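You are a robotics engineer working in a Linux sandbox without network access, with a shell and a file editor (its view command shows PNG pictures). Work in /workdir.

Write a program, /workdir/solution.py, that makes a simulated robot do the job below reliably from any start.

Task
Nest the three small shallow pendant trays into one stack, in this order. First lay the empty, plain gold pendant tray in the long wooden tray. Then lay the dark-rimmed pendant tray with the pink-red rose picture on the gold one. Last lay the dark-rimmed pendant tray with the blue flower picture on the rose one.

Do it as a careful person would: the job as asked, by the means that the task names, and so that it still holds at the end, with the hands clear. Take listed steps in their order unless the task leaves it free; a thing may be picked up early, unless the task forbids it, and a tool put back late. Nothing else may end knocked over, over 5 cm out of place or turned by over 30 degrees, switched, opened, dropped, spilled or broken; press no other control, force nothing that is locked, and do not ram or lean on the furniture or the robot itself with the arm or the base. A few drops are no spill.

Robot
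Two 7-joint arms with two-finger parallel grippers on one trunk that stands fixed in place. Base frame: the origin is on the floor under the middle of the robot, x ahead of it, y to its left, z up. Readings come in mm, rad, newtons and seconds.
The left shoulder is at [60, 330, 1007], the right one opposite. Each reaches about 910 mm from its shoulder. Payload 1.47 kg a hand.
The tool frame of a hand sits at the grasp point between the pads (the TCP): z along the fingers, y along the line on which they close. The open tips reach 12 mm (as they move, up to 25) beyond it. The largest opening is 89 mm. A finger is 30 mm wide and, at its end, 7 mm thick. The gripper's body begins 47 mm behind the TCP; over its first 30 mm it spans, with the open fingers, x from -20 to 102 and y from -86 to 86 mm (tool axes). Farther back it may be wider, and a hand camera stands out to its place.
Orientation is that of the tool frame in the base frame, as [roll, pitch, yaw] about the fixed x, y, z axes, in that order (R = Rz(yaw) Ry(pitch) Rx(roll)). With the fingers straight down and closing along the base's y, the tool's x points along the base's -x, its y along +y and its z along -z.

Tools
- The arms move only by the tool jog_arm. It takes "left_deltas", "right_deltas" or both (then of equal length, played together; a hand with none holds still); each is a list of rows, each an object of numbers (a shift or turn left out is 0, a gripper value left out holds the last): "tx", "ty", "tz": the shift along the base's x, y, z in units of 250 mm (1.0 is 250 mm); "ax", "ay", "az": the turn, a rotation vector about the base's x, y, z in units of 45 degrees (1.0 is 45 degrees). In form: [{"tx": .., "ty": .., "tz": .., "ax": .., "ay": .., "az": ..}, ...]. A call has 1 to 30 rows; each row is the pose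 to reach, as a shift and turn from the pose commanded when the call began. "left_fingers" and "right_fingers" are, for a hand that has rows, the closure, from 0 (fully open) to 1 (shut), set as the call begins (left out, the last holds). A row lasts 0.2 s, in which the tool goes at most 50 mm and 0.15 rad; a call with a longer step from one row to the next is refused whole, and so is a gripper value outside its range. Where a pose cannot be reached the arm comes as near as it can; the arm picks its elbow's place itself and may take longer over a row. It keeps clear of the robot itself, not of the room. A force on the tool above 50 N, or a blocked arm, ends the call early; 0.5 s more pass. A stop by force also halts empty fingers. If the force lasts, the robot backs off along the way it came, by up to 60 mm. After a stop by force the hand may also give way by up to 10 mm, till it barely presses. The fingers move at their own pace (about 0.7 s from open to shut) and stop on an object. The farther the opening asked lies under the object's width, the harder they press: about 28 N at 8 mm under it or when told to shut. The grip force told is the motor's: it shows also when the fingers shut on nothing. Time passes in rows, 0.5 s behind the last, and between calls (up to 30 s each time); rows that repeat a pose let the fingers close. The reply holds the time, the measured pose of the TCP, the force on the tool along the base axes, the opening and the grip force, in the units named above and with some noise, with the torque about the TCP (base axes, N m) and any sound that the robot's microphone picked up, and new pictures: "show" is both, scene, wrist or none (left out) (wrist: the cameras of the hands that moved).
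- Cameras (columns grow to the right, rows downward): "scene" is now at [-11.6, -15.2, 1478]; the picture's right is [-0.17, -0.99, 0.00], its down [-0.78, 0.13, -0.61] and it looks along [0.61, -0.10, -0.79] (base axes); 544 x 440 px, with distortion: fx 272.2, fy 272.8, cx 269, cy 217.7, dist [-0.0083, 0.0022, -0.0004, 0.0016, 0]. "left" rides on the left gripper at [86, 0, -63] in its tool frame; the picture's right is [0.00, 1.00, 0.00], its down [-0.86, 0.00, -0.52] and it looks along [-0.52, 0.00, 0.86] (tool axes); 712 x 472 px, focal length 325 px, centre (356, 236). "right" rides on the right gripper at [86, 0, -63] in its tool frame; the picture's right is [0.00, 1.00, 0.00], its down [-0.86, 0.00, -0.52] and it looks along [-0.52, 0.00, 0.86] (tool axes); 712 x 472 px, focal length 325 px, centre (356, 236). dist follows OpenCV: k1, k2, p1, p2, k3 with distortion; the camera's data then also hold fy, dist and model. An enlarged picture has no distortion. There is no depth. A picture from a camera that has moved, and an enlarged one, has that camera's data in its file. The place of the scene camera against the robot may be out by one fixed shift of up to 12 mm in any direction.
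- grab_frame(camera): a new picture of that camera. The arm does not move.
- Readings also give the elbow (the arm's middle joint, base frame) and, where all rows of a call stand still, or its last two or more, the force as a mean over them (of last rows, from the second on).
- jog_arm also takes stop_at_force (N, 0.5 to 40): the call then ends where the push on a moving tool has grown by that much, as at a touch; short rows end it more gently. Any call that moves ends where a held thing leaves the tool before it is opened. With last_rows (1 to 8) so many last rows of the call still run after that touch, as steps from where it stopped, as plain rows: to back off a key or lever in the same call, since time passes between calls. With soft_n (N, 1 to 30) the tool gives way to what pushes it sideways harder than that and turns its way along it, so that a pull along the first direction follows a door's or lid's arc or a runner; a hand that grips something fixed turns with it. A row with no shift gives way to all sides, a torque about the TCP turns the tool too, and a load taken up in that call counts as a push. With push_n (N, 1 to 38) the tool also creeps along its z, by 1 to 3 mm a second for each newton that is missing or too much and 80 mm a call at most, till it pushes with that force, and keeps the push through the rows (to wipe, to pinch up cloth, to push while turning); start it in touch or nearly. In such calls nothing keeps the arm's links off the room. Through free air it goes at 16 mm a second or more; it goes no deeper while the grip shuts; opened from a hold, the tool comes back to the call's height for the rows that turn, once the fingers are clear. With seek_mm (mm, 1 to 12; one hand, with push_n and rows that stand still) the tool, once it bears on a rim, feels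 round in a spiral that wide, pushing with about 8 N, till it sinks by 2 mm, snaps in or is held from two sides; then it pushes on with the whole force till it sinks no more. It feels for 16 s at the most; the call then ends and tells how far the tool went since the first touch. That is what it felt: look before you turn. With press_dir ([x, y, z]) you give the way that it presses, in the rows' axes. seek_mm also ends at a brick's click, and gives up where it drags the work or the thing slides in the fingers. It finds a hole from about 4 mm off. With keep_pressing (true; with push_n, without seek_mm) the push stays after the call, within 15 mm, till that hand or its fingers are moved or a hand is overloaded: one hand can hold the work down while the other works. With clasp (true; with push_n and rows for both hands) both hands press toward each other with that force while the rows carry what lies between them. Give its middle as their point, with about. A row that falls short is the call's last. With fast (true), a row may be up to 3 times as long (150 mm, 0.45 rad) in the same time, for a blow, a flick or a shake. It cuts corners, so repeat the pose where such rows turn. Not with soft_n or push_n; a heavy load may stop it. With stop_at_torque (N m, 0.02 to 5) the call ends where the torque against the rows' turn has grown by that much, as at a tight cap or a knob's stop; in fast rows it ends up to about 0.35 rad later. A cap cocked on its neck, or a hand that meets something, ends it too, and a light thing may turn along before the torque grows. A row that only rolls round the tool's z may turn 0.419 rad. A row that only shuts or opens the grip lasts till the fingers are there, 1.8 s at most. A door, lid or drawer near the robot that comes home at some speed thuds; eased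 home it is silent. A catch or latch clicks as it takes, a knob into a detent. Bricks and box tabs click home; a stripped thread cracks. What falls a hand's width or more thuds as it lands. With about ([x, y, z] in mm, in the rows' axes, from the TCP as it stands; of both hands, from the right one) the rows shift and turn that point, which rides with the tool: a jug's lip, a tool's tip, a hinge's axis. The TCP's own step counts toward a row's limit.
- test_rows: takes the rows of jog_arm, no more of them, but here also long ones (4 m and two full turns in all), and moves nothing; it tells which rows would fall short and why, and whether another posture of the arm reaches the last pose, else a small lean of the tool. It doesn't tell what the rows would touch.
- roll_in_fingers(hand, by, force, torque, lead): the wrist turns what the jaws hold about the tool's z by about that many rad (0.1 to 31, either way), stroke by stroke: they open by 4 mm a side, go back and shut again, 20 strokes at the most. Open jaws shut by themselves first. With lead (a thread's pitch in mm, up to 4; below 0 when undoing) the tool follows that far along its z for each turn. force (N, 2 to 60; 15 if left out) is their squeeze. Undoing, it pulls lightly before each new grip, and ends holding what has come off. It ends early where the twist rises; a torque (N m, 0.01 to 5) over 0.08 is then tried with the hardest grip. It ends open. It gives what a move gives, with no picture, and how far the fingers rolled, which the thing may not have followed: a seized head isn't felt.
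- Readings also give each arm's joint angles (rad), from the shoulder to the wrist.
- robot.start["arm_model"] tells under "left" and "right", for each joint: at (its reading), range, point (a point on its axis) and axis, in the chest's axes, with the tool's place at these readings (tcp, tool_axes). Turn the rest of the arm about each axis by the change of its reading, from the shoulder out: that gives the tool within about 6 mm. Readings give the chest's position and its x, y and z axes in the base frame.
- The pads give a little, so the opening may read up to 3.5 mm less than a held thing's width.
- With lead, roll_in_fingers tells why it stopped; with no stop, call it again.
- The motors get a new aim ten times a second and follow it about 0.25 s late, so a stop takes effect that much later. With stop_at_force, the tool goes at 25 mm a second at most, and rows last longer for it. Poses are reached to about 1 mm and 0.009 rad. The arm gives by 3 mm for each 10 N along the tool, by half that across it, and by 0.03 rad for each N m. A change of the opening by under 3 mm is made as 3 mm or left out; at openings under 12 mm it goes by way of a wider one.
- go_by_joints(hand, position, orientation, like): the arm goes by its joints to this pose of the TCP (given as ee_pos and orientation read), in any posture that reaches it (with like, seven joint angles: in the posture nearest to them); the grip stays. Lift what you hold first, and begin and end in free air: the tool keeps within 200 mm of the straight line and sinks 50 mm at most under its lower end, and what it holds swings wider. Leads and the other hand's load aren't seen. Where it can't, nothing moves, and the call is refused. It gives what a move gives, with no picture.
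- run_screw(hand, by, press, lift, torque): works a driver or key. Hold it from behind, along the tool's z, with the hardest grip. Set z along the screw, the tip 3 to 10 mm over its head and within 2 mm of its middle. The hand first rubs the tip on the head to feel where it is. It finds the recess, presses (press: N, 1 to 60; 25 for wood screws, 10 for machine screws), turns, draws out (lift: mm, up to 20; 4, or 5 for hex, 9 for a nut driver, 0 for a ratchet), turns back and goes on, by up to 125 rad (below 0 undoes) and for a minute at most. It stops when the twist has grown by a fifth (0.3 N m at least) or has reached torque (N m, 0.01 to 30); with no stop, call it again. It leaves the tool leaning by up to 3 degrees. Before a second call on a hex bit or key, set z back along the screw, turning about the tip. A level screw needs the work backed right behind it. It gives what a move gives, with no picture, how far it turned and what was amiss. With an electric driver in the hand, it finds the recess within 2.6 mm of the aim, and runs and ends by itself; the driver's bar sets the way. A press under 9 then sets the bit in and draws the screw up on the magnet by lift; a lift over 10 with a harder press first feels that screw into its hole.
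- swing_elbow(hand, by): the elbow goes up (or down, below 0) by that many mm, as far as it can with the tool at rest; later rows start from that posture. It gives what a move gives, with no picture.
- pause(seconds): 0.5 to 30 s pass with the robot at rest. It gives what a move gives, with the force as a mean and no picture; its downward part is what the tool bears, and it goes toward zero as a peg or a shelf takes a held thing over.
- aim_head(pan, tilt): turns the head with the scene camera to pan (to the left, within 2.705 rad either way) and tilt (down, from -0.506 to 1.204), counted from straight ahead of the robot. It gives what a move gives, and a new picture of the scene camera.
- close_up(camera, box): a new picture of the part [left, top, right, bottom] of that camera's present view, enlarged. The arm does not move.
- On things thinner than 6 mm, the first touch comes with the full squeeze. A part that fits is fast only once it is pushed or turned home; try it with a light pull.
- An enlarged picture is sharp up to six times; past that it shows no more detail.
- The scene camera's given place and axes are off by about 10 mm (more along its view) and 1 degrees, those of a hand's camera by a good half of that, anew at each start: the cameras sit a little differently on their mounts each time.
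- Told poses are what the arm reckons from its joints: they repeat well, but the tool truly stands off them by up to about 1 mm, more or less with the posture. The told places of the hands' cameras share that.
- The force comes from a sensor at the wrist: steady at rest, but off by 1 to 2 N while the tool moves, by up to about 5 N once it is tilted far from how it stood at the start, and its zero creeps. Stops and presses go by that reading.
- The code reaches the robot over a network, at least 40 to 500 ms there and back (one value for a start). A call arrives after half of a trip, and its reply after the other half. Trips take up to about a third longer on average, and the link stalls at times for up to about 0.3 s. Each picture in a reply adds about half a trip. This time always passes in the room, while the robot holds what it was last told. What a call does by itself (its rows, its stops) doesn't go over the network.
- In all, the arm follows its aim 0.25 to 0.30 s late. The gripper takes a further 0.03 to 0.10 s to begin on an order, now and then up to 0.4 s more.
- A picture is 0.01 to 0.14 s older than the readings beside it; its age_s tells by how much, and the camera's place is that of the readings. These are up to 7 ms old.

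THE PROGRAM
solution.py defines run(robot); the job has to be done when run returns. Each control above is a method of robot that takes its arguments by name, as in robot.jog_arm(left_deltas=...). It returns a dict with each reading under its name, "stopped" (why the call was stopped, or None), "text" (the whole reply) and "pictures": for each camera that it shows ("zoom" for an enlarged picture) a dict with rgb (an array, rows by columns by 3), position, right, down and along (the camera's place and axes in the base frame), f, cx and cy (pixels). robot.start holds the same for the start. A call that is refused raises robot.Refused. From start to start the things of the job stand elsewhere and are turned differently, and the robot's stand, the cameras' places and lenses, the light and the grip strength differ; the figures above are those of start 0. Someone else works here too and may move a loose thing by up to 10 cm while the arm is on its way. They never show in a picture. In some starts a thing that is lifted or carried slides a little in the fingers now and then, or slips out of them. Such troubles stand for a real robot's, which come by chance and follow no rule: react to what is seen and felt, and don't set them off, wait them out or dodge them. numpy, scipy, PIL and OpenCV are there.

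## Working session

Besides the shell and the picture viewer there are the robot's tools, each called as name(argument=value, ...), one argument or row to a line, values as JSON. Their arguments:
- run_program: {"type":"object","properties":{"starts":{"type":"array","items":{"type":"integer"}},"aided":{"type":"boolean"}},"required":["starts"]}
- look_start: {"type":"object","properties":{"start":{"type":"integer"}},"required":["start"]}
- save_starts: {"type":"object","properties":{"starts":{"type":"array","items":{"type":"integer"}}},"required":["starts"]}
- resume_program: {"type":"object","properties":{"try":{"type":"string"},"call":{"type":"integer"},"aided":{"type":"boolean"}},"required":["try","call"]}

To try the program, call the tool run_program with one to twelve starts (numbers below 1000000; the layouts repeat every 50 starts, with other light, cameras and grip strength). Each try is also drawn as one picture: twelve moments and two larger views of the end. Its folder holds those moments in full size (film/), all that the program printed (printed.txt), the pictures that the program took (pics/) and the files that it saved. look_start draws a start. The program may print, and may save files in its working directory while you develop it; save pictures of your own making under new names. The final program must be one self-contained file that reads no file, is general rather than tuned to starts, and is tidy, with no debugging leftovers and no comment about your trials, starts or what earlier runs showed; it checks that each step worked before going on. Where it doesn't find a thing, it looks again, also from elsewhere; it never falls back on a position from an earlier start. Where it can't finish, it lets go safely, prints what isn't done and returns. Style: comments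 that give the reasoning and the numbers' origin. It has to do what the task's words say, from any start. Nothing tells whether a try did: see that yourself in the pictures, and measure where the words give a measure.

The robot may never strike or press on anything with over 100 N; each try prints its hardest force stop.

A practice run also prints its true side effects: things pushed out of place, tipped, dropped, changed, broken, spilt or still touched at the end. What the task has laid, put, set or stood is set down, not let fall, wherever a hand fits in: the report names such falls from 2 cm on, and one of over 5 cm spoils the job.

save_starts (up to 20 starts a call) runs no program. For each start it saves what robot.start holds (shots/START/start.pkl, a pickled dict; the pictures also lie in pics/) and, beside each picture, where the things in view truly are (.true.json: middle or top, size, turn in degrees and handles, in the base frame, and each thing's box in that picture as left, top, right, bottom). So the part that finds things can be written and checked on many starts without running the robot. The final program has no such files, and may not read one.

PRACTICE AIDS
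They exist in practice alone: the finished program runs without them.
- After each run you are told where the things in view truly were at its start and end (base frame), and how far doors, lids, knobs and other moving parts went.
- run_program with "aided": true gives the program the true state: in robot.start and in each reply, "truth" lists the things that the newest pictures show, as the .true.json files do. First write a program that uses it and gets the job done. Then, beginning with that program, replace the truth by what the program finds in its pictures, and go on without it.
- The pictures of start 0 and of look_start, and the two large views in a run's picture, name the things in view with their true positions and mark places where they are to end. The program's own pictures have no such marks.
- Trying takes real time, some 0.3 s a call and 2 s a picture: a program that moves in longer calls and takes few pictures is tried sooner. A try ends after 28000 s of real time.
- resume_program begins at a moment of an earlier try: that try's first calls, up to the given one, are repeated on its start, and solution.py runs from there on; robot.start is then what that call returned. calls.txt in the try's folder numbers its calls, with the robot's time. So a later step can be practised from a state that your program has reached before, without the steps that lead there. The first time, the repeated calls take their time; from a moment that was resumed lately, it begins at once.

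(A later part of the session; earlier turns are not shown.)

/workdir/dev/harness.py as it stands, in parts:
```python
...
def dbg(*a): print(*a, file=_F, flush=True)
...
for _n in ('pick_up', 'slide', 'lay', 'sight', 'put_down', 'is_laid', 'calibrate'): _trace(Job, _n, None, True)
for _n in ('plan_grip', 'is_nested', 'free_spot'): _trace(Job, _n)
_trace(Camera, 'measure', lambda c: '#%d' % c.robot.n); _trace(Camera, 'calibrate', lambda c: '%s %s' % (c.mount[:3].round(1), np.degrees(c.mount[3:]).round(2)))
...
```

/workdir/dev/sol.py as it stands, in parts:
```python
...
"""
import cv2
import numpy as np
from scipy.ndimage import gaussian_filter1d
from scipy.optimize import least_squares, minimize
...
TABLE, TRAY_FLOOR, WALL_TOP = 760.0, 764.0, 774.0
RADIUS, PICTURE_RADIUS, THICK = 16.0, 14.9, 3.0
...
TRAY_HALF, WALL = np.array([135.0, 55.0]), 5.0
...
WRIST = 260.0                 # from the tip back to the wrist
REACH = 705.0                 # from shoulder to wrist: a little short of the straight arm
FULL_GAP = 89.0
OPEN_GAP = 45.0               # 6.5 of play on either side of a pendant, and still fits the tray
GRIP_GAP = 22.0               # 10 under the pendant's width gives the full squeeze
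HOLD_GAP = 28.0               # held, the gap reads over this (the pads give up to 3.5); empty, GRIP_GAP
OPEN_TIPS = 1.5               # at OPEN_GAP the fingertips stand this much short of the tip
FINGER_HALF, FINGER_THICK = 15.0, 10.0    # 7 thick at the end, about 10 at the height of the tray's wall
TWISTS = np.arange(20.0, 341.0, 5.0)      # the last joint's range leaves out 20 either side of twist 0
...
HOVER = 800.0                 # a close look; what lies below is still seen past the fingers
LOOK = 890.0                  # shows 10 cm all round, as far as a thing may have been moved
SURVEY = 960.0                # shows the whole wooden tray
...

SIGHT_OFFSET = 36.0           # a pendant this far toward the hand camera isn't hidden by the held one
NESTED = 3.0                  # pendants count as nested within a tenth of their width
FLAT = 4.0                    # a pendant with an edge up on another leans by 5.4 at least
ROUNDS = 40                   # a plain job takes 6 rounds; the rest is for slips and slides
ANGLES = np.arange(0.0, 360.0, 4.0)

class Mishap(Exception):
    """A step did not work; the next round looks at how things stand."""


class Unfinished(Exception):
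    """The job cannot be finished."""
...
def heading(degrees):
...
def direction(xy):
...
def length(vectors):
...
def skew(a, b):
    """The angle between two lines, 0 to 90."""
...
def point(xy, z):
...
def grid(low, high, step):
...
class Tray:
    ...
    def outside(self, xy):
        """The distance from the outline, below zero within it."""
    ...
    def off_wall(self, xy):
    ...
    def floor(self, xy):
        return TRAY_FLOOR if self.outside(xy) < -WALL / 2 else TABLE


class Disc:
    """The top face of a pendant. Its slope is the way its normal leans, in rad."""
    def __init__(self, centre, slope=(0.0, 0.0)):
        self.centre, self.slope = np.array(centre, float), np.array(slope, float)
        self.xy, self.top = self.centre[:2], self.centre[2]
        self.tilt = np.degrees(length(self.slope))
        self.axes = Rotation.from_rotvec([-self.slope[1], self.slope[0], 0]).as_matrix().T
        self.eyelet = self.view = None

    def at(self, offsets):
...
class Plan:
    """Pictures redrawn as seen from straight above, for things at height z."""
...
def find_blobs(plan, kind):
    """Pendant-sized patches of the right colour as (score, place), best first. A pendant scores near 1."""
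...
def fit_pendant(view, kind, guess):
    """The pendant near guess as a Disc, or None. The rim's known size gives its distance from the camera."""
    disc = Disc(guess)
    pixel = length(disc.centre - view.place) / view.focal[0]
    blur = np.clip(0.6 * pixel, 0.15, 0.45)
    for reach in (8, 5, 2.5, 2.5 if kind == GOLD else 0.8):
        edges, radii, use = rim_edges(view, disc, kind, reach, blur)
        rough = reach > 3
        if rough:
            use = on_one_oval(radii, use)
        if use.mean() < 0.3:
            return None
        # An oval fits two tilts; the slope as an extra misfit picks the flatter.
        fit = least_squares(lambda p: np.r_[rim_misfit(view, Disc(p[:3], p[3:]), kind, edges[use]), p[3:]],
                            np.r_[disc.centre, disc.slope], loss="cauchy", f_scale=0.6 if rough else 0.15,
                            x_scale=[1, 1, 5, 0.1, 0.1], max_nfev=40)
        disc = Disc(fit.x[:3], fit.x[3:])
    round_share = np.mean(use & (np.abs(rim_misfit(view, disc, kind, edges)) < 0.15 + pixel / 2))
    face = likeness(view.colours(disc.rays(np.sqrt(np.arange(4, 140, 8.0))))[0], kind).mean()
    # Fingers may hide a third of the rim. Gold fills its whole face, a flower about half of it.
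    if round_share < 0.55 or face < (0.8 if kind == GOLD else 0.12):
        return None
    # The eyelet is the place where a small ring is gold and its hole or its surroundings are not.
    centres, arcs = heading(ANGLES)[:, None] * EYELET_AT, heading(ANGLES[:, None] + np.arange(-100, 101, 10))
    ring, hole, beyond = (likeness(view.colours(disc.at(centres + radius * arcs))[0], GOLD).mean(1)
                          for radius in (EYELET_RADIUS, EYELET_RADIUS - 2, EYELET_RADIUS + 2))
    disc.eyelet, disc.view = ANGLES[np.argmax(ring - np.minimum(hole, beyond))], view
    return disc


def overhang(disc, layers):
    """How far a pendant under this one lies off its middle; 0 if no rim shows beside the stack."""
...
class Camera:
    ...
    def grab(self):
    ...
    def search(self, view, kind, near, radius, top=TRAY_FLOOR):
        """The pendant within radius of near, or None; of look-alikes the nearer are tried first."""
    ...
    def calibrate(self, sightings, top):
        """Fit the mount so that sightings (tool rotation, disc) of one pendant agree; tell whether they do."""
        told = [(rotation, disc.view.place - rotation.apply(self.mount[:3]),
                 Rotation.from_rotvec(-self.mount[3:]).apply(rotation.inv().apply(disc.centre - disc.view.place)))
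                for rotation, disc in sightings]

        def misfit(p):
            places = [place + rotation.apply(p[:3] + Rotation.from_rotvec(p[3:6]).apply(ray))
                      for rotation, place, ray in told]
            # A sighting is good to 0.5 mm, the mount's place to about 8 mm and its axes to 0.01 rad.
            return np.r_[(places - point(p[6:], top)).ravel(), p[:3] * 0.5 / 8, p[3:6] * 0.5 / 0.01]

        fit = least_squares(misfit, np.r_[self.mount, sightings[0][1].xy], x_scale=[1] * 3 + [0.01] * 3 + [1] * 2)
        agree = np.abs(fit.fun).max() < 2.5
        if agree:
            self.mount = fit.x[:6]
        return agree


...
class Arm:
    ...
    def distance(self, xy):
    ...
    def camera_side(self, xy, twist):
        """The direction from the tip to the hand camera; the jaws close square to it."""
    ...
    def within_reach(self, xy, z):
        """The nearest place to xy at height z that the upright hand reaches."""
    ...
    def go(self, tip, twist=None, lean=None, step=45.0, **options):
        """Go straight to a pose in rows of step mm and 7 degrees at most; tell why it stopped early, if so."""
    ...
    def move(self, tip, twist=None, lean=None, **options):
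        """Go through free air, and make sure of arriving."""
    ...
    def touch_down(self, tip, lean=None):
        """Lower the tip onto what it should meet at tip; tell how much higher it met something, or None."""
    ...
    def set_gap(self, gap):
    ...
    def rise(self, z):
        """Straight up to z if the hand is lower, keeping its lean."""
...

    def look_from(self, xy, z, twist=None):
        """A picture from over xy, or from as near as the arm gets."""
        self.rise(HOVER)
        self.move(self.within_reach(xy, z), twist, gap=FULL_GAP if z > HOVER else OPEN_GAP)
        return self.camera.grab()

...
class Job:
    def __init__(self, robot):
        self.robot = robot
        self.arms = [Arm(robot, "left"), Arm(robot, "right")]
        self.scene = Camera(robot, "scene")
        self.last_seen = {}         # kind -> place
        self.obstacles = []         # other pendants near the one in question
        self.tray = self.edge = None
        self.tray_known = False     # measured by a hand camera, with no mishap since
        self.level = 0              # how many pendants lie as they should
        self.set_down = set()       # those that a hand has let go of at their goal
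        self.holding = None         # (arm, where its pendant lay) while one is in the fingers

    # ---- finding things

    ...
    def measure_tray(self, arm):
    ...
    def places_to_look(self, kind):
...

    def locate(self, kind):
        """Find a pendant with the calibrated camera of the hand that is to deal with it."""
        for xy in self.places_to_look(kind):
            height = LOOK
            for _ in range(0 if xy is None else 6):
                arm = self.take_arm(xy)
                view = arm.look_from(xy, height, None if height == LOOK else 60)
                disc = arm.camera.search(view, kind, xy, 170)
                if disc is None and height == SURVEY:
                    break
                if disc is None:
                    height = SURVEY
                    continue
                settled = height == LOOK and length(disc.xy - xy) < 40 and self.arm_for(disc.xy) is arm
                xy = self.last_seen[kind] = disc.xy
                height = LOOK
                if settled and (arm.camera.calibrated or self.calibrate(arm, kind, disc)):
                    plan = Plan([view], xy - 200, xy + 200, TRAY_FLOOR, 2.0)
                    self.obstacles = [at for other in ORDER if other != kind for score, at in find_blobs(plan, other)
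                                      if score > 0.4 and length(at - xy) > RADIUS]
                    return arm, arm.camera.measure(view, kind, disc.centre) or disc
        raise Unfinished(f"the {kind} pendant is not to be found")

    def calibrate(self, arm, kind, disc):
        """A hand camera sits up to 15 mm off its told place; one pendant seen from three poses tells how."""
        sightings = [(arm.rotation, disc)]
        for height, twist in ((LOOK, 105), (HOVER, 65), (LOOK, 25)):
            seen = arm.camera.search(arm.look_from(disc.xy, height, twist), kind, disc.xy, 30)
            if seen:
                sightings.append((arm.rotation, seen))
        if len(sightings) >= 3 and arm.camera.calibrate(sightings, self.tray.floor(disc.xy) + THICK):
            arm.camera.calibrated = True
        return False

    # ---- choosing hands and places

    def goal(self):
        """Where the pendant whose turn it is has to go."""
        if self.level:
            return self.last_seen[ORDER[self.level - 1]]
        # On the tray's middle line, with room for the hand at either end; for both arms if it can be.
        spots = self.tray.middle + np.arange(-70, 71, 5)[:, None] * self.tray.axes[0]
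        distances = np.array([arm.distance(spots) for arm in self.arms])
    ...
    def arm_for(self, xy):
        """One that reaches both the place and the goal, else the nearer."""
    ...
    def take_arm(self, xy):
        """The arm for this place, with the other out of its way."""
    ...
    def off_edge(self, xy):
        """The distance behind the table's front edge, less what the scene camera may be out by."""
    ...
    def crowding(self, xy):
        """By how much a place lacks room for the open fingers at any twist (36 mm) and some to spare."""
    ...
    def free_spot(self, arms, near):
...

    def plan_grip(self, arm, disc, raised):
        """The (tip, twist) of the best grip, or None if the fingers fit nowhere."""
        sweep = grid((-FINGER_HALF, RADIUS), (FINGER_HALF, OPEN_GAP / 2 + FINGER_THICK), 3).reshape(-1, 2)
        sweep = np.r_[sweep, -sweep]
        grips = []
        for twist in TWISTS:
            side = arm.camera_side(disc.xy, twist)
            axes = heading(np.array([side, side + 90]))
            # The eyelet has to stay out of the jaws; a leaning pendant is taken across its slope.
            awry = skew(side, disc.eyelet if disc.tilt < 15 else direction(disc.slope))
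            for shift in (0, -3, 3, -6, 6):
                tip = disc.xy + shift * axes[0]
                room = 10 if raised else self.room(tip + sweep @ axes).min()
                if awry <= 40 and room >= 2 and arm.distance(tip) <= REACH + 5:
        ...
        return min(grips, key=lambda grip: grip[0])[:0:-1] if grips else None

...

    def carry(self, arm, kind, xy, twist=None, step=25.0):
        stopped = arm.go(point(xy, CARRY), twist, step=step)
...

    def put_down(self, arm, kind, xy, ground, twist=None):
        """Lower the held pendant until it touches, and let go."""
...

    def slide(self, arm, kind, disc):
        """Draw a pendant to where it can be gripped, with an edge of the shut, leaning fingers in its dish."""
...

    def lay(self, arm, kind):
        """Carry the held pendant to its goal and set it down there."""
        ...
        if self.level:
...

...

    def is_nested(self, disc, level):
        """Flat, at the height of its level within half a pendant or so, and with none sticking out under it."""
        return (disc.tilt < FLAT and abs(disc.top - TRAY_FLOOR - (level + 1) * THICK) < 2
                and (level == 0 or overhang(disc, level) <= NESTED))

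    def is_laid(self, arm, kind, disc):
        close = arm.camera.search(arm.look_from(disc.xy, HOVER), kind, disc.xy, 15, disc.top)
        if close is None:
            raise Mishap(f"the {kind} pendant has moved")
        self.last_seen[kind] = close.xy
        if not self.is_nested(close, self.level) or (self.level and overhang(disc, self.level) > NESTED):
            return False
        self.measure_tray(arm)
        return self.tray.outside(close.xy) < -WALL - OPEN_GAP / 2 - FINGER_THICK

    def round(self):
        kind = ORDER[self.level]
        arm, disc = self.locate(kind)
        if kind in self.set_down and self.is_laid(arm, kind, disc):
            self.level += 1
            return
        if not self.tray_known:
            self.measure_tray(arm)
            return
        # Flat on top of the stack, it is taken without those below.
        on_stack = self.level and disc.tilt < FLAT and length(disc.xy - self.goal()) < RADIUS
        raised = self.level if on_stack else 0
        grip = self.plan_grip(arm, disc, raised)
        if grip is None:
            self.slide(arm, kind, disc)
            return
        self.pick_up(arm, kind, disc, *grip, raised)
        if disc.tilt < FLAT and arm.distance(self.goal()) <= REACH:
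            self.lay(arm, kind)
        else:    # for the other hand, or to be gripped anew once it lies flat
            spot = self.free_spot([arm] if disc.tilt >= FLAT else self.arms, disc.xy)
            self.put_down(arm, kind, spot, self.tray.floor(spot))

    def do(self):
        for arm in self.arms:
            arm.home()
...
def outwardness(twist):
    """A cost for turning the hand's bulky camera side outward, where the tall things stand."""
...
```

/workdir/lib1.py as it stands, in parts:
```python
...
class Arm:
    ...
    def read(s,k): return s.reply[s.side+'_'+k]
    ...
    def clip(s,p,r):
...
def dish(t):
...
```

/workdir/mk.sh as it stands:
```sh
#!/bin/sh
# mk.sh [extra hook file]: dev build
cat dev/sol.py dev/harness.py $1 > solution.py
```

```bash
cd /workdir && python - <<'E'
s=open('dev/sol.py').read()
def rep(a,b):
    global s
    assert s.count(a)==1,(s.count(a),a)
    s=s.replace(a,b)

rep('''GRIP_GAP = 22.0 ''','''WIDE_GAP = 57.0               # also clears an eyelet that points at a finger
GRIP_GAP = 22.0 ''')
rep('''ROUNDS = 40 ''','''ROUNDS = 60 ''')
rep('''        return TRAY_FLOOR if self.outside(xy) < -WALL / 2 else TABLE
''','''        return np.where(self.outside(xy) < -WALL / 2, TRAY_FLOOR, TABLE)
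''')
rep('''        self.tilt = np.degrees(length(self.slope))
''','''        self.tilt = np.degrees(length(self.slope))
        self.flat = self.tilt < FLAT
''')
rep('''                            x_scale=[1, 1, 5, 0.1, 0.1], max_nfev=40)
        disc = Disc(fit.x[:3], fit.x[3:])
''','''                            x_scale=[1, 1, 5, 0.1, 0.1], max_nfev=40)
        disc = Disc(fit.x[:3], fit.x[3:])
        if disc.tilt > 80:
            return None
''')
rep('''import cv2
import numpy as np
''','''from collections import namedtuple

import cv2
import numpy as np
''')
rep('''class Mishap(Exception):''','''Grip = namedtuple("Grip", "tip twist gap floor")


class Mishap(Exception):''')
rep('''        self.holding = None         # (arm, where its pendant lay) while one is in the fingers
''','''        self.holding = None         # (arm, where its pendant lay) while one is in the fingers
        self.tries = []             # where the pendant whose turn it is lay at each go at it
''')

# locate / calibrate
a=s.index('    def locate(self, kind):'); b=s.index('    # ---- choosing hands and places')
s=s[:a]+'''    def locate(self, kind):
        """Find a pendant with the calibrated camera of the hand that is to deal with it."""
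        for xy in self.places_to_look(kind):
            height = LOOK
            for _ in range(0 if xy is None else 6):
                arm = self.take_arm(xy)
                view = arm.look_from(xy, height, None if height == LOOK else 60)
                disc = arm.camera.search(view, kind, xy, 170)
                if disc is None and height == SURVEY:
                    break
                if disc is None:
                    height = SURVEY
                    continue
                settled = height == LOOK and length(disc.xy - xy) < 40 and self.arm_for(disc.xy) is arm
                xy = self.last_seen[kind] = disc.xy
                height = LOOK
                if settled and not arm.camera.calibrated:
                    self.calibrate(arm, kind, disc)
                elif settled:
                    plan = Plan([view], xy - 200, xy + 200, TRAY_FLOOR, 2.0)
                    self.obstacles = [at for other in ORDER if other != kind for score, at in find_blobs(plan, other)
                                      if score > 0.4 and length(at - xy) > RADIUS]
                    return arm, disc
        raise Unfinished(f"the {kind} pendant is not to be found")

    def calibrate(self, arm, kind, disc):
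        """A hand camera sits up to 15 mm off its told place; one pendant seen from three poses tells how."""
        sightings = [(arm.rotation, disc)]
        for height, twist in ((LOOK, 105), (HOVER, 65), (LOOK, 25)):
            seen = arm.camera.search(arm.look_from(disc.xy, height, twist), kind, disc.xy, 30)
            if seen:
                sightings.append((arm.rotation, seen))
        if len(sightings) < 3:
            return
        if not self.tray_known and self.tray.off_wall(disc.xy) < 70:    # too near to tell what it lies on
            self.measure_tray(arm)
        layers = self.level + 1 if kind in self.set_down else 1
        lean = 0 if disc.flat else RADIUS * np.sin(length(disc.slope))
        arm.camera.calibrate(sightings, self.tray.floor(disc.xy) + layers * THICK + lean)
        self.tray_known = False

'''+s[b:]
rep('''        """Fit the mount so that sightings (tool rotation, disc) of one pendant agree; tell whether they do."""''',
    '''        """Fit the mount so that sightings (tool rotation, disc) of one pendant, whose top is known, agree."""''')
rep('''        agree = np.abs(fit.fun).max() < 2.5
        if agree:
            self.mount = fit.x[:6]
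        return agree
''','''        if np.abs(fit.fun).max() < 2.5:    # else the pendant was moved in between
            self.mount, self.calibrated = fit.x[:6], True
''')

# plan_grip, pick_up
a=s.index('    def plan_grip('); b=s.index('    def carry(')
s=s[:a]+'''    def plan_grip(self, arm, disc, on_stack):
        """The best Grip, or None if the fingers fit nowhere."""
        choices = []
        for twist in TWISTS:
            side = arm.camera_side(disc.xy, twist)
            axes = heading(np.array([side, side + 90]))
            # The two places that the jaws meet have to be about level. The eyelet has to stay out of the jaws
            # if the pendant lies flat, as the pads then get only its top edge and it would turn out of them.
            cocked = disc.tilt * heading(skew(side, direction(disc.slope)))[1]
            awry = skew(side, disc.eyelet)
            if cocked > 8 or (disc.flat and awry > 40):
                continue
            gap = OPEN_GAP if awry <= 40 else WIDE_GAP
            sweep = grid((-FINGER_HALF, RADIUS), (FINGER_HALF, gap / 2 + FINGER_THICK), 3).reshape(-1, 2)
            sweep = np.r_[sweep, -sweep] @ axes
            # Gripping off the fingers' middle keeps them from a wall; their pads end 13 from it.
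            for shift in np.arange(-6, 7, 1.5) if disc.flat else np.arange(-12, 13, 1.5):
                tip = disc.xy + shift * axes[0]
                room = 10 if on_stack else self.room(tip + sweep).min()
                if room >= 2 and arm.distance(tip) <= REACH + 5:
                    cost = max(awry, 15) + 2 * cocked + 2 * max(7 - room, 0) ** 2 + shift ** 2 / 2 + outwardness(twist)
                    choices.append((cost, Grip(tip, twist, gap, self.tray.floor(tip + sweep).max())))
        return min(choices, key=lambda choice: choice[0])[1] if choices else None

    # ---- handling

    def pick_up(self, arm, kind, disc, grip, layers):
        """Take a pendant that has so many layers of others under it."""
        arm.move(arm.within_reach(grip.tip, LOOK), grip.twist)
        seen = arm.camera.search(arm.look_from(grip.tip, HOVER, grip.twist, grip.gap), kind, disc.xy, 15, disc.top)
        if seen is None or length(seen.xy - disc.xy) > 4:
            raise Mishap(f"the {kind} pendant has moved")
        tip = grip.tip + seen.xy - disc.xy
        if disc.flat and not layers:    # the pads end 1.7 over the fingertips, so these have to be on the ground
            early = arm.touch_down(point(tip, grip.floor - OPEN_TIPS))
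            if early is None or abs(early) > 2:
                raise Mishap("the fingers did not come down beside the pendant")
        else:                           # and at this height the pads miss a pendant below
            arm.move(point(tip, grip.floor + layers * THICK - 0.5), step=2.0, stop_at_force=2.0)
        arm.set_gap(GRIP_GAP)
        self.holding = arm, tip
        self.set_down -= set(ORDER[self.level:])
        self.carry(arm, kind, tip, step=8.0)

'''+s[b:]
rep('''    def look_from(self, xy, z, twist=None):
        """A picture from over xy, or from as near as the arm gets."""
        self.rise(HOVER)
        self.move(self.within_reach(xy, z), twist, gap=FULL_GAP if z > HOVER else OPEN_GAP)
''','''    def look_from(self, xy, z, twist=None, gap=FULL_GAP):
        """A picture from over xy, or from as near as the arm gets."""
        self.rise(HOVER)
        self.move(self.within_reach(xy, z), twist, gap=gap)
''')

# slide
a=s.index('    def slide('); b=s.index('    def lay(')
s=s[:a]+'''    def plan_slide(self, arm, disc):
        """The way to draw a pendant, as (goal, lean of the hand, its twists at both ends of the way)."""
        goals = disc.xy + grid((-200, -200), (200, 200), 8).reshape(-1, 2)
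        goals = goals[length(goals - disc.xy) > 20]
        paths = disc.xy + (goals - disc.xy)[:, None] * np.linspace(0.1, 1, 25)[:, None]
        cost = (3 * np.maximum(arm.distance(goals) - REACH + 30, 0) + 6 * self.crowding(goals)
                + length(goals - disc.xy) / 2 + 3 * disc.tilt * length(heading(direction(goals - disc.xy))
                                                                       - heading(direction(disc.slope))))
        cost[self.room(paths).min(1) < min(self.room(disc.xy), RADIUS + 5) - 0.5] = np.inf
        if np.isinf(cost.min()):
            raise Unfinished("a pendant is hemmed in")
        goal = goals[cost.argmin()]
        way = direction(goal - disc.xy)
        touch = disc.at(DISH_TOUCH * heading(way))
        # The hand leans the way it goes if it can, with its camera on the raised side; leaning toward the
        # shoulder is also what lets it reach a far pendant.
        for angle, turn in sorted(((angle, turn) for angle in range(25, 51, 5) for turn in range(-90, 91, 10)),
                                  key=lambda choice: 3 * choice[0] + abs(choice[1])):
            toward, (cos, sin) = heading(way + turn), heading(angle)
            ends = np.array([touch[:2], goal + DISH_HOOK * heading(way)]) - FINGER_HALF * cos * toward
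            twists = (way + turn + 180 - arm.camera_side(ends, 0)) % 360
            # The raised part of the fingers' end has to pass over the wall, and over a leaning pendant.
            end_face = touch + grid((0, -7), (30, 7), 2).reshape(-1, 2) @ [point(-cos * toward, sin),
                                                                          point(heading(way + turn + 90), 0)]
            on_wall = (self.tray.off_wall(end_face[:, :2]) < 3) & (end_face[:, 2] < WALL_TOP + 2)
            if (not on_wall.any() and angle > disc.tilt * heading(way + turn - direction(disc.slope))[0] + 8
                    and arm.distance(ends + WRIST * sin * toward).max() < REACH - 20
                    and np.abs(twists - 180).max() <= 160):
                return goal, angle * toward, twists
        raise Unfinished("a pendant is out of reach")

    def slide(self, arm, kind, disc):
        """Draw a pendant to where it can be gripped, with an edge of the shut, leaning fingers in its dish."""
        goal, lean, twists = self.plan_slide(arm, disc)
        way = heading(direction(goal - disc.xy))
        cos, sin = heading(length(lean))
        to_tip = FINGER_HALF * point(-cos * heading(direction(lean)), sin) - [0, 0, 1]    # the dish is 1 deep
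        start = disc.at(DISH_TOUCH * way) + to_tip
        arm.move(arm.within_reach(disc.xy, LOOK), twists[0], gap=FULL_GAP)
        arm.move(start + [0, 0, 45], twists[0], lean)
        seen = arm.camera.search(arm.camera.grab(), kind, disc.xy, 15, disc.top)
        if seen is None or length(seen.xy - disc.xy) > 8:
            raise Mishap(f"the {kind} pendant has moved")
        start[:2] += seen.xy - disc.xy
        arm.move(start + [0, 0, 25], lean=lean, gap=0.0)
        early = arm.touch_down(start, lean)
        if early is None or early > 7:
            raise Mishap("the finger did not come down in the pendant")
        self.set_down -= set(ORDER[self.level:])
        self.last_seen[kind] = goal
        if not disc.flat:    # slowly at first, so that the finger follows it down
            arm.go(arm.tip + point(15 * way, 0), lean=lean, step=1.0, push_n=2.0)
        arm.go(point(goal + DISH_HOOK * way + to_tip[:2], arm.tip[2]), twists[1], lean, step=6.0, push_n=2.0)
        arm.rise(arm.tip[2] + 40)

'''+s[b:]
rep('''SIGHT_OFFSET = 36.0 ''','''DISH_HOOK = 11.0              # the edge of the shut fingers meets the rim this far from a pendant's middle
DISH_TOUCH = DISH_HOOK - 4    # and is set into the dish with 4 to spare
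SIGHT_OFFSET = 36.0 ''')

a=s.index('    def is_nested('); b=s.index('    def do(self):')
s=s[:a]+'''    def is_nested(self, disc, level):
        """Flat, at the height of its level within half a pendant or so, and with none sticking out under it."""
        return (disc.flat and abs(disc.top - TRAY_FLOOR - (level + 1) * THICK) < 2
                and (level == 0 or overhang(disc, level) <= NESTED))

    def is_laid(self, arm, kind, disc):
        close = arm.camera.search(arm.look_from(disc.xy, HOVER), kind, disc.xy, 15, disc.top)
        if close is None:
            raise Mishap(f"the {kind} pendant has moved")
        self.last_seen[kind] = close.xy
        # The look from higher up is coarser, but shows the far side of the stack better.
        if not self.is_nested(close, self.level) or (self.level and overhang(disc, self.level) > 2 * NESTED):
            return False
        self.measure_tray(arm)
        return self.tray.outside(close.xy) < -WALL - OPEN_GAP / 2 - FINGER_THICK

    def round(self):
        kind = ORDER[self.level]
        arm, disc = self.locate(kind)
        if kind in self.set_down and self.is_laid(arm, kind, disc):
            self.level += 1
            return
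        if not self.tray_known:
            self.measure_tray(arm)
        # Flat on top of the stack, it is taken without those below.
        on_stack = self.level and disc.flat and length(disc.xy - self.goal()) < RADIUS
        # Where two grips have left it lying as it lay, a slide changes things.
        self.tries = [at for at in self.tries if length(at - disc.xy) < 3] + [disc.xy]
        grip = self.plan_grip(arm, disc, on_stack) if on_stack or len(self.tries) % 3 else None
        if grip is None:
            self.slide(arm, kind, disc)
            return
        self.pick_up(arm, kind, disc, grip, self.level if on_stack else 0)
        if disc.flat and arm.distance(self.goal()) <= REACH:
            self.lay(arm, kind)
        else:    # for the other hand, or to be gripped anew once it lies flat
            spot = self.free_spot(self.arms if disc.flat else [arm], disc.xy)
            self.put_down(arm, kind, spot, self.tray.floor(spot))

'''+s[b:]
open('dev/sol.py','w').write(s)
E
cat > dev/hook_drop.py <<'E'

# ---- dev hook: drop each pendant a few times near the wall / the stack
ROUNDS = 120
_lay = Job.lay
_drops = {}
_rng = None
def _lay_drop(self, arm, kind):
    global _rng
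    if _rng is None: _rng = np.random.default_rng(int(abs(self.tray.middle[0] * 1000)) % 100000)
    if _drops.get(kind, 0) >= NDROP: return _lay(self, arm, kind)
    _drops[kind] = _drops.get(kind, 0) + 1
    for _ in range(2000):
        if self.level and _rng.random() < 0.02 * STACK_SHARE:
            xy = self.goal() + heading(_rng.uniform(0, 360)) * _rng.uniform(5, 40)
        else:
            xy = self.tray.middle + _rng.uniform(-170, 170, 2)
            if abs(self.tray.outside(xy) + 2.5) > DROP_BAND: continue
        if arm.distance(xy) < REACH - 5 and self.off_edge(xy) > 10: break
    self.carry(arm, kind, xy, float(np.clip(arm.twist + _rng.uniform(-60, 60), 20, 340)))
    dbg('DROP', kind, xy.round(1), 'outside %.1f' % self.tray.outside(xy), 'to goal %.1f' % length(xy - self.goal()))
    arm.set_gap(OPEN_GAP); self.holding = None
    raise Mishap('dropped on purpose')
Job.lay = _lay_drop
NDROP, DROP_BAND, STACK_SHARE = 2, 20, 2
E
sed -i "s/for _n in ('plan_grip', 'is_nested', 'free_spot')/for _n in ('plan_grip', 'plan_slide', 'is_nested', 'free_spot')/" dev/harness.py
./mk.sh dev/hook_drop.py; python -c "import solution"
```

```text
(no output)
```

run_program(
  starts=[8,9,4,18],
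  aided=true,
)

```text
start 8: the program ran to its end; ended at 493 s after 388 calls; force stops 0; side effects: none; picture: runs/011_start8/film.png
truly, at the start (base frame, mm): empty pendant tray middle [652.0, -338.0, 761.0], turned -49.0 degrees; work tray top [600.0, -29.0, 764.0], turned -4.0 degrees; rose pendant middle [560.0, 308.0, 761.0], turned 109.0 degrees; bluebell pendant middle [569.0, -232.0, 761.0], turned 104.0 degrees; wooden work tray middle [600.0, -29.0, 767.0], turned -4.0 degrees; ochre-inked charm middle [811.0, 47.0, 764.0], turned -52.0 degrees
truly, at the end (base frame, mm): empty pendant tray middle [591.0, -33.0, 765.0], turned -80.0 degrees; work tray top [605.0, -25.0, 764.0], turned -2.0 degrees; rose pendant middle [582.0, -35.0, 768.0], turned 108.0 degrees; bluebell pendant middle [590.0, -34.0, 771.0], turned -90.0 degrees; kraft price tag middle [752.0, 710.0, 760.0], turned -90.0 degrees; kraft price tag middle [755.0, 795.0, 760.0], turned -90.0 degrees; heat tool switch middle [830.0, -555.0, 814.0], slid to 0.0 (shut 0.0, open 10.0); plywood round middle [810.0, 590.0, 761.0], turned -50.0 degrees
truly, parts that move: heat tool switch slides from 0 (shut) to 10 (open) mm: 0 at the start, 0 to 0 on the way, 0 at the end; punch drawer slides from 0 (shut) to 135 (open) mm: 0 at the start, 0 to 0 on the way, 0 at the end; punch lever turns from -18 (shut) to 8 (open) degrees: -18 at the start, -18 to -18 on the way, -18 at the end; punch ram slides from -18 (shut) to 8 (open) mm: -17.6 at the start, -17.6 to -17.6 on the way, -17.6 at the end
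Looking again: dropped on purpose
Looking again: dropped on purpose
Looking again: the gold pendant has moved
Looking again: the gold pendant has moved
Looking again: dropped on purpose
Looking again: dropped on purpose
Looking again: dropped on purpose
Looking again: dropped on purpose
Looking again: the rose pendant does not lie as it was laid
The three pendant trays are nested in the wooden tray.

start 9: the program ran to its end; ended at 517 s after 404 calls; force stops 0; side effects: none; picture: runs/011_start9/film.png
truly, at the start (base frame, mm): empty pendant tray middle [685.0, -313.0, 761.0], turned 154.0 degrees; work tray top [576.0, 27.0, 764.0], turned 97.0 degrees; rose pendant middle [593.0, 379.0, 761.0], turned -6.0 degrees; bluebell pendant middle [615.0, -237.0, 761.0], turned -102.0 degrees; wooden work tray middle [576.0, 27.0, 767.0], turned 97.0 degrees
truly, at the end (base frame, mm): empty pendant tray middle [603.0, 48.0, 765.0], turned 171.0 degrees; work tray top [607.0, 52.0, 764.0], turned 98.0 degrees; rose pendant middle [606.0, 51.0, 768.0], turned -145.0 degrees; bluebell pendant middle [605.0, 58.0, 771.0], turned -11.0 degrees; kraft price tag middle [752.0, 710.0, 760.0], turned -90.0 degrees; kraft price tag middle [755.0, 795.0, 760.0], turned -90.0 degrees; heat tool switch middle [830.0, -555.0, 814.0], slid to 0.0 (shut 0.0, open 10.0); plywood round middle [810.0, 590.0, 761.0], turned -50.0 degrees
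truly, parts that move: heat tool switch slides from 0 (shut) to 10 (open) mm: 0 at the start, 0 to 0 on the way, 0 at the end; punch drawer slides from 0 (shut) to 135 (open) mm: 0 at the start, 0 to 0 on the way, 0 at the end; punch lever turns from -18 (shut) to 8 (open) degrees: -18 at the start, -18 to -18 on the way, -18 at the end; punch ram slides from -18 (shut) to 8 (open) mm: -17.6 at the start, -17.6 to -17.6 on the way, -17.6 at the end
Looking again: the gold pendant is not in the fingers
Looking again: the gold pendant is not in the fingers
Looking again: the rose pendant is not in the fingers
Looking again: dropped on purpose
Looking again: stopped in row 16 (left hand): the force on the tool changed by as much as was asked; the commanded pose now lies on the row's line, as far along as the tool got
Looking again: the rose pendant is not in the fingers
Looking again: stopped in row 17 (right hand): the force on the tool changed by as much as was asked; the commanded pose now lies on the row's line, as far along as the tool got
Looking again: dropped on purpose
Looking again: the blue flower pendant is not in the fingers
Looking again: the blue flower pendant is not in the fingers
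Looking again: dropped on purpose
The three pendant trays are nested in the wooden tray.

start 4: the program ran to its end; ended at 579 s after 402 calls; force stops 0; side effects: work tray was pushed out of place; picture: runs/011_start4/film.png
truly, at the start (base frame, mm): empty pendant tray middle [599.0, -156.0, 761.0], turned 95.0 degrees; work tray top [669.0, 77.0, 764.0], turned -83.0 degrees; rose pendant middle [671.0, 490.0, 761.0], turned 97.0 degrees; bluebell pendant middle [524.0, -68.0, 761.0], turned 63.0 degrees; wooden work tray middle [669.0, 77.0, 767.0], turned -83.0 degrees; navy backing disc middle [812.0, -41.0, 761.0], turned -90.0 degrees; ochre-inked charm middle [811.0, 97.0, 764.0], turned -52.0 degrees; flat glue brush middle [808.0, -235.0, 764.0], turned 73.0 degrees
truly, at the end (base frame, mm): empty pendant tray middle [689.0, 87.0, 765.0], turned 163.0 degrees; work tray top [704.0, 136.0, 764.0], turned -89.0 degrees; rose pendant middle [689.0, 95.0, 768.0], turned 23.0 degrees; bluebell pendant middle [691.0, 88.0, 771.0], turned 178.0 degrees; kraft price tag middle [752.0, 760.0, 760.0], turned -90.0 degrees; kraft price tag middle [755.0, 845.0, 760.0], turned -90.0 degrees; plywood round middle [810.0, 640.0, 761.0], turned -50.0 degrees; purple patterned card middle [795.0, 545.0, 760.0], turned -87.0 degrees
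truly, parts that move: heat tool switch slides from 0 (shut) to 10 (open) mm: 0 at the start, 0 to 0 on the way, 0 at the end; punch drawer slides from 0 (shut) to 135 (open) mm: 0 at the start, 0 to 0 on the way, 0 at the end; punch lever turns from -18 (shut) to 8 (open) degrees: -18 at the start, -18 to -18 on the way, -18 at the end; punch ram slides from -18 (shut) to 8 (open) mm: -17.6 at the start, -17.6 to -17.6 on the way, -17.6 at the end
Looking again: the gold pendant has moved
Looking again: dropped on purpose
Looking again: dropped on purpose
Looking again: stopped in row 16 (left hand): the force on the tool changed by as much as was asked; the commanded pose now lies on the row's line, as far along as the tool got
Looking again: dropped on purpose
Looking again: dropped on purpose
Looking again: dropped on purpose
Looking again: dropped on purpose
The three pendant trays are nested in the wooden tray.

start 18: the program ran to its end; ended at 433 s after 306 calls; force stops 0; side effects: none; picture: runs/011_start18/film.png
truly, at the start (base frame, mm): empty pendant tray middle [632.0, -333.0, 761.0], turned -171.0 degrees; work tray top [605.0, -28.0, 764.0], turned 19.0 degrees; rose pendant middle [710.0, 282.0, 761.0], turned -87.0 degrees; bluebell pendant middle [708.0, -298.0, 761.0], turned 16.0 degrees; wooden work tray middle [605.0, -28.0, 767.0], turned 19.0 degrees; ochre-inked charm middle [811.0, 47.0, 764.0], turned -52.0 degrees
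truly, at the end (base frame, mm): empty pendant tray middle [601.0, -36.0, 765.0], turned -95.0 degrees; work tray top [605.0, -34.0, 764.0], turned 17.0 degrees; rose pendant middle [595.0, -39.0, 768.0], turned 149.0 degrees; bluebell pendant middle [593.0, -35.0, 771.0], turned 85.0 degrees; kraft price tag middle [752.0, 710.0, 760.0], turned -90.0 degrees; kraft price tag middle [755.0, 795.0, 760.0], turned -90.0 degrees; heat tool switch middle [830.0, -555.0, 814.0], slid to 0.0 (shut 0.0, open 10.0); plywood round middle [810.0, 590.0, 761.0], turned -50.0 degrees
truly, parts that move: heat tool switch slides from 0 (shut) to 10 (open) mm: 0 at the start, 0 to 0 on the way, 0 at the end; punch lever turns from -18 (shut) to 8 (open) degrees: -18 at the start, -18 to -18 on the way, -18 at the end; punch ram slides from -18 (shut) to 8 (open) mm: -17.6 at the start, -17.6 to -17.6 on the way, -17.6 at the end; punch drawer slides from 0 (shut) to 135 (open) mm: 0 at the start, 0 to 0 on the way, 0 at the end
Looking again: dropped on purpose
Looking again: dropped on purpose
Looking again: the gold pendant has moved
Looking again: the rose pendant is not in the fingers
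Looking again: dropped on purpose
Looking again: dropped on purpose
Looking again: the blue flower pendant is not in the fingers
The three pendant trays are nested in the wooden tray.
```

```bash
cd /workdir && cat > brief.py <<'E'
import sys,re
for d in sys.argv[1:]:
    print('=====',d)
    last=None
    for l in open('runs/%s/debug.txt'%d):
        l=l.rstrip()
        if l.startswith('      #'): last=l.split()[0]; continue
        if l.startswith('   locate') or l.startswith('   measure_tray'):
            m=re.search(r'tray \[([^\]]*)\] (\S+?);?( |$)',l.split('TRUE')[-1]) if 'TRUE' in l else None
            head=l.split('TRUE')[0].replace('  ',' ').replace('locate -> ','').replace('measure_tray -> None','')
            head=re.sub(r'obst.*','',head)
            tr=''
            if 'TRUE' in l:
                parts=l.split('TRUE')[1].split(';')
                tr=' '.join(p.strip().replace('.0','').replace(', 764','') for p in parts if p.strip().startswith('tray') or (l.startswith('   locate') and p.strip()[:4]==kind))
            print(last,head.strip(),'|',tr)
        elif l.startswith('>> locate'): kind={'g':'empt','r':'rose','b':'blue'}[l[11]]
        elif l.startswith('DROP') or l.startswith('!!') : print('   ',l[:110])
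        elif 'plan_grip' in l or 'plan_slide' in l: print('   ',l.split()[0],l.split('->')[1][:90])
        elif l.startswith('>> put_down') or l.startswith('   is_laid'): print('   ',l[3:80])
        elif 'touch_down' in l: print('     td',l.split('->')[1])
        elif 'overhang' in l and not l.strip().endswith(' 0.0'): print('     overhang',l.split('->')[1])
E
python brief.py 011_start4
```

```text
===== 011_start4
#22 (right, Disc([ 604.4 -156.  763.1] tilt 0.5 eye 188.0)) | empt [ 603.  -155.7] z763 t0 e185 tray [669, 77] -83
#25 Tray([669.1 75.8] 97.0) | tray [669, 77] -83
    plan_grip  ([ 604.4 -156. ], 340.0, 45.0, 760.0)
     td  0.1
    put_down (right, gold, [ 565. -145.], 760.0)
     td  0.1
#57 (left, Disc([ 564. -143.4 763.2] tilt 0.7 eye 188.0)) | empt [ 563.  -143.4] z763 t0 e189 tray [669, 77] -83
#60 Tray([665.6 80.7] 97.4) | tray [669, 77] -83
    plan_grip  ([ 564.  -143.4], 65.0, 45.0, 760.0)
    !! pick_up Mishap('the gold pendant has moved')
#72 (right, Disc([ 518.1 -225.4 762.7] tilt 0.2 eye 192.0)) | empt [ 516.9 -225.2] z763 t0 e192 tray [669, 77] -83
#75 Tray([669.1 75.5] 96.9) | tray [669, 77] -83
    plan_grip  ([ 518.1 -225.4], 340.0, 45.0, 760.0)
     td  0.3
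    put_down (right, gold, [ 545. -165.], 760.0)
     td  0.0
#95 (left, Disc([ 543.6 -163.2 763.5] tilt 0.7 eye 196.0)) | empt [ 541.8 -163.7] z763 t0 e199 tray [669, 77] -83
    plan_grip  ([ 543.6 -163.2], 50.0, 45.0, 760.0)
     td  0.7
    DROP gold [597.1 149.6] outside 7.5 to goal 111.4
#109 (left, Disc([594.2 147.8 770.5] tilt 27.0 eye 236.0)) | empt [594.7 147.9] z782 t30 e227 tray [669, 77] -83
#112 Tray([666.5 77.8] 97.5) | tray [669, 77] -83
    plan_grip  None
    plan_slide  ([562.2  83.8], [  7.  -29.2], [301.8 309.7])
     td  5.1
#128 (left, Disc([591.6 147.1 768.6] tilt 26.3 eye 240.0)) | empt [592.4 147.2] z780 t27 e233 tray [670, 77] -83
    plan_grip  ([581.1 146. ], 25.0, 57.0, 760.0)
    put_down (left, gold, [555. 145.], 760.0)
     td  0.4
#144 (left, Disc([566.3 145.6 762.2] tilt 0.4 eye 216.0)) | empt [565.1 145.5] z763 t0 e219 tray [670, 77] -83
    plan_grip  ([566.3 145.6], 45.0, 45.0, 760.0)
     td  0.7
    DROP gold [643.8 -30.5] outside -18.4 to goal 96.6
#158 (left, Disc([646.2 -31.9 771.3] tilt 22.1 eye 208.0)) | empt [643.5 -32.1] z783 t22 e209 tray [670, 77] -83
#161 Tray([666.5 79.9] 97.3) | tray [670, 77] -83
    plan_grip  None
    plan_slide  ([670.2  40.1], [ 7.9 23.7], [103.8  97.2])
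     td  3.4
#173 (left, Disc([662.5 10.2 771. ] tilt 14.7 eye 220.0)) | empt [661.2   9.5] z778 t16 e218 tray [690, 115] -88
    plan_grip  ([662.5  10.2], 55.0, 45.0, 764.0)
    !! pick_up Mishap("stopped in row 16 (left hand): the force on the tool changed by as much as was asked; the c
#182 (left, Disc([664.1  9.9 768. ] tilt 1.4 eye 224.0)) | empt [662.9   9.7] z767 t0 e223 tray [690, 115] -88
#185 Tray([686.5 118.5] 92.7) | tray [690, 115] -88
    plan_grip  None
    plan_slide  ([688.1  81.9], [ 7.9 23.7], [100.   93.4])
     td  -0.3
#196 (left, Disc([686.1 68.5 767.8] tilt 1.5 eye 224.0)) | empt [685.   68.6] z767 t0 e221 tray [703, 146] -89
    plan_grip  ([686.1  68.5], 70.0, 45.0, 764.0)
     td  0.4
    put_down (left, gold, [687.  108.5], 764.0, 100.0)
     td  0.3
#212 (left, Disc([688.2 106.6 767.9] tilt 1.2 eye 252.0)) | empt [687.2 106.8] z767 t0 e253 tray [700, 150] -89
#218 Tray([698.8 149.5] 91.2) | tray [700, 150] -89
    is_laid  -> True
#220 (left, Disc([675.6 491.4 762.3] tilt 0.3 eye 192.0)) | tray [700, 150] -89 rose [675.  490.5] z763 t0 e187
    plan_grip  ([675.6 491.4], 340.0, 45.0, 760.0)
     td  0.0
    DROP rose [635.5  33.8] outside 10.8 to goal 89.4
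#235 (left, Disc([632.4 33.3 769.7] tilt 27.9 eye 132.0)) | tray [700, 150] -89 rose [633.   33.4] z781 t28 e139
#238 Tray([697. 155.6] 90.1) | tray [700, 150] -89
    plan_grip  ([623.4  32.9], 30.0, 57.0, 760.0)
    put_down (left, rose, [595.  35.], 760.0)
     td  0.5
#253 (left, Disc([605.6 35.4 762. ] tilt 0.3 eye 148.0)) | tray [700, 150] -89 rose [604.3  34.8] z763 t0 e146
    plan_grip  ([605.6  35.4], 20.0, 45.0, 760.0)
     td  0.5
    DROP rose [645.2 221. ] outside -3.3 to goal 122.3
#267 (left, Disc([623.3 215.7 762.3] tilt 0.3 eye 128.0)) | tray [700, 150] -89 rose [622.4 215.8] z763 t0 e127
#270 Tray([696.7 154.3] 90.8) | tray [700, 150] -89
    plan_grip  None
    plan_slide  ([591.3 215.7], [-35.   0.], [191.4 192.1])
     td  0.9
#281 (left, Disc([596.9 217.5 761.9] tilt 0.7 eye 124.0)) | tray [700, 150] -89 rose [596.4 216.8] z763 t0 e127
    plan_grip  ([596.9 217.5], 305.0, 45.0, 760.0)
     td  0.4
    put_down (left, rose, [686.6 107.2], 767.0, 300.0)
     td  0.1
#301 (left, Disc([687.7 106.8 768.6] tilt 0.2 eye 112.0)) | tray [700, 150] -89 rose [687.6 106.3] z770 t0 e113
#307 Tray([697.2 156.7] 91.2) | tray [700, 150] -89
    is_laid  -> True
#309 (left, Disc([529. -69.4 762.5] tilt 0.6 eye 152.0)) | tray [700, 150] -89 blue [527.6 -69.8] z763 t0 e153
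    plan_grip  ([529.  -69.4], 20.0, 45.0, 760.0)
     td  0.8
    DROP blue flower [663.8 161.1] outside -21.7 to goal 60.0
#324 (left, Disc([665.4 160.1 771.5] tilt 18.9 eye 180.0)) | tray [700, 150] -89 blue [664. 160.] z780 t19 e180
#327 Tray([696.9 153.7] 90.8) | tray [700, 150] -89
    plan_grip  ([669.9 160.5], 20.0, 45.0, 764.0)
    put_down (left, blue flower, [695. 180.], 764.0)
     td  0.7
#341 (left, Disc([690.5 178.9 766.2] tilt 0.6 eye 180.0)) | tray [700, 143] -89 blue [689. 179.] z767 t0 e180
    plan_grip  ([690.5 178.9], 25.0, 45.0, 764.0)
     td  0.8
    DROP blue flower [730.9 203.3] outside -20.3 to goal 106.4
#355 (left, Disc([731.5 202.2 765.8] tilt 0.6 eye 236.0)) | tray [702, 137] -89 blue [729.2 201.3] z767 t0 e236
#358 Tray([701.7 137.3] 90.9) | tray [702, 137] -89
    plan_grip  None
    plan_slide  ([699.5 202.2], [-25.   0.], [190.7 191.3])
     td  2.2
#369 (left, Disc([704.8 204.3 766.4] tilt 0.5 eye 240.0)) | tray [702, 137] -89 blue [704.2 203.3] z767 t0 e236
    plan_grip  ([704.8 204.3], 60.0, 45.0, 764.0)
     td  0.6
    put_down (left, blue flower, [691.2  93.1], 770.0, 100.0)
     td  -0.1
#392 (left, Disc([692.7 92.6 771.9] tilt 0.5 eye 268.0)) | tray [704, 136] -89 blue [691.1  92. ] z773 t0 e268
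#398 Tray([703.7 136.1] 90.9) | tray [704, 136] -89
    is_laid  -> True
```

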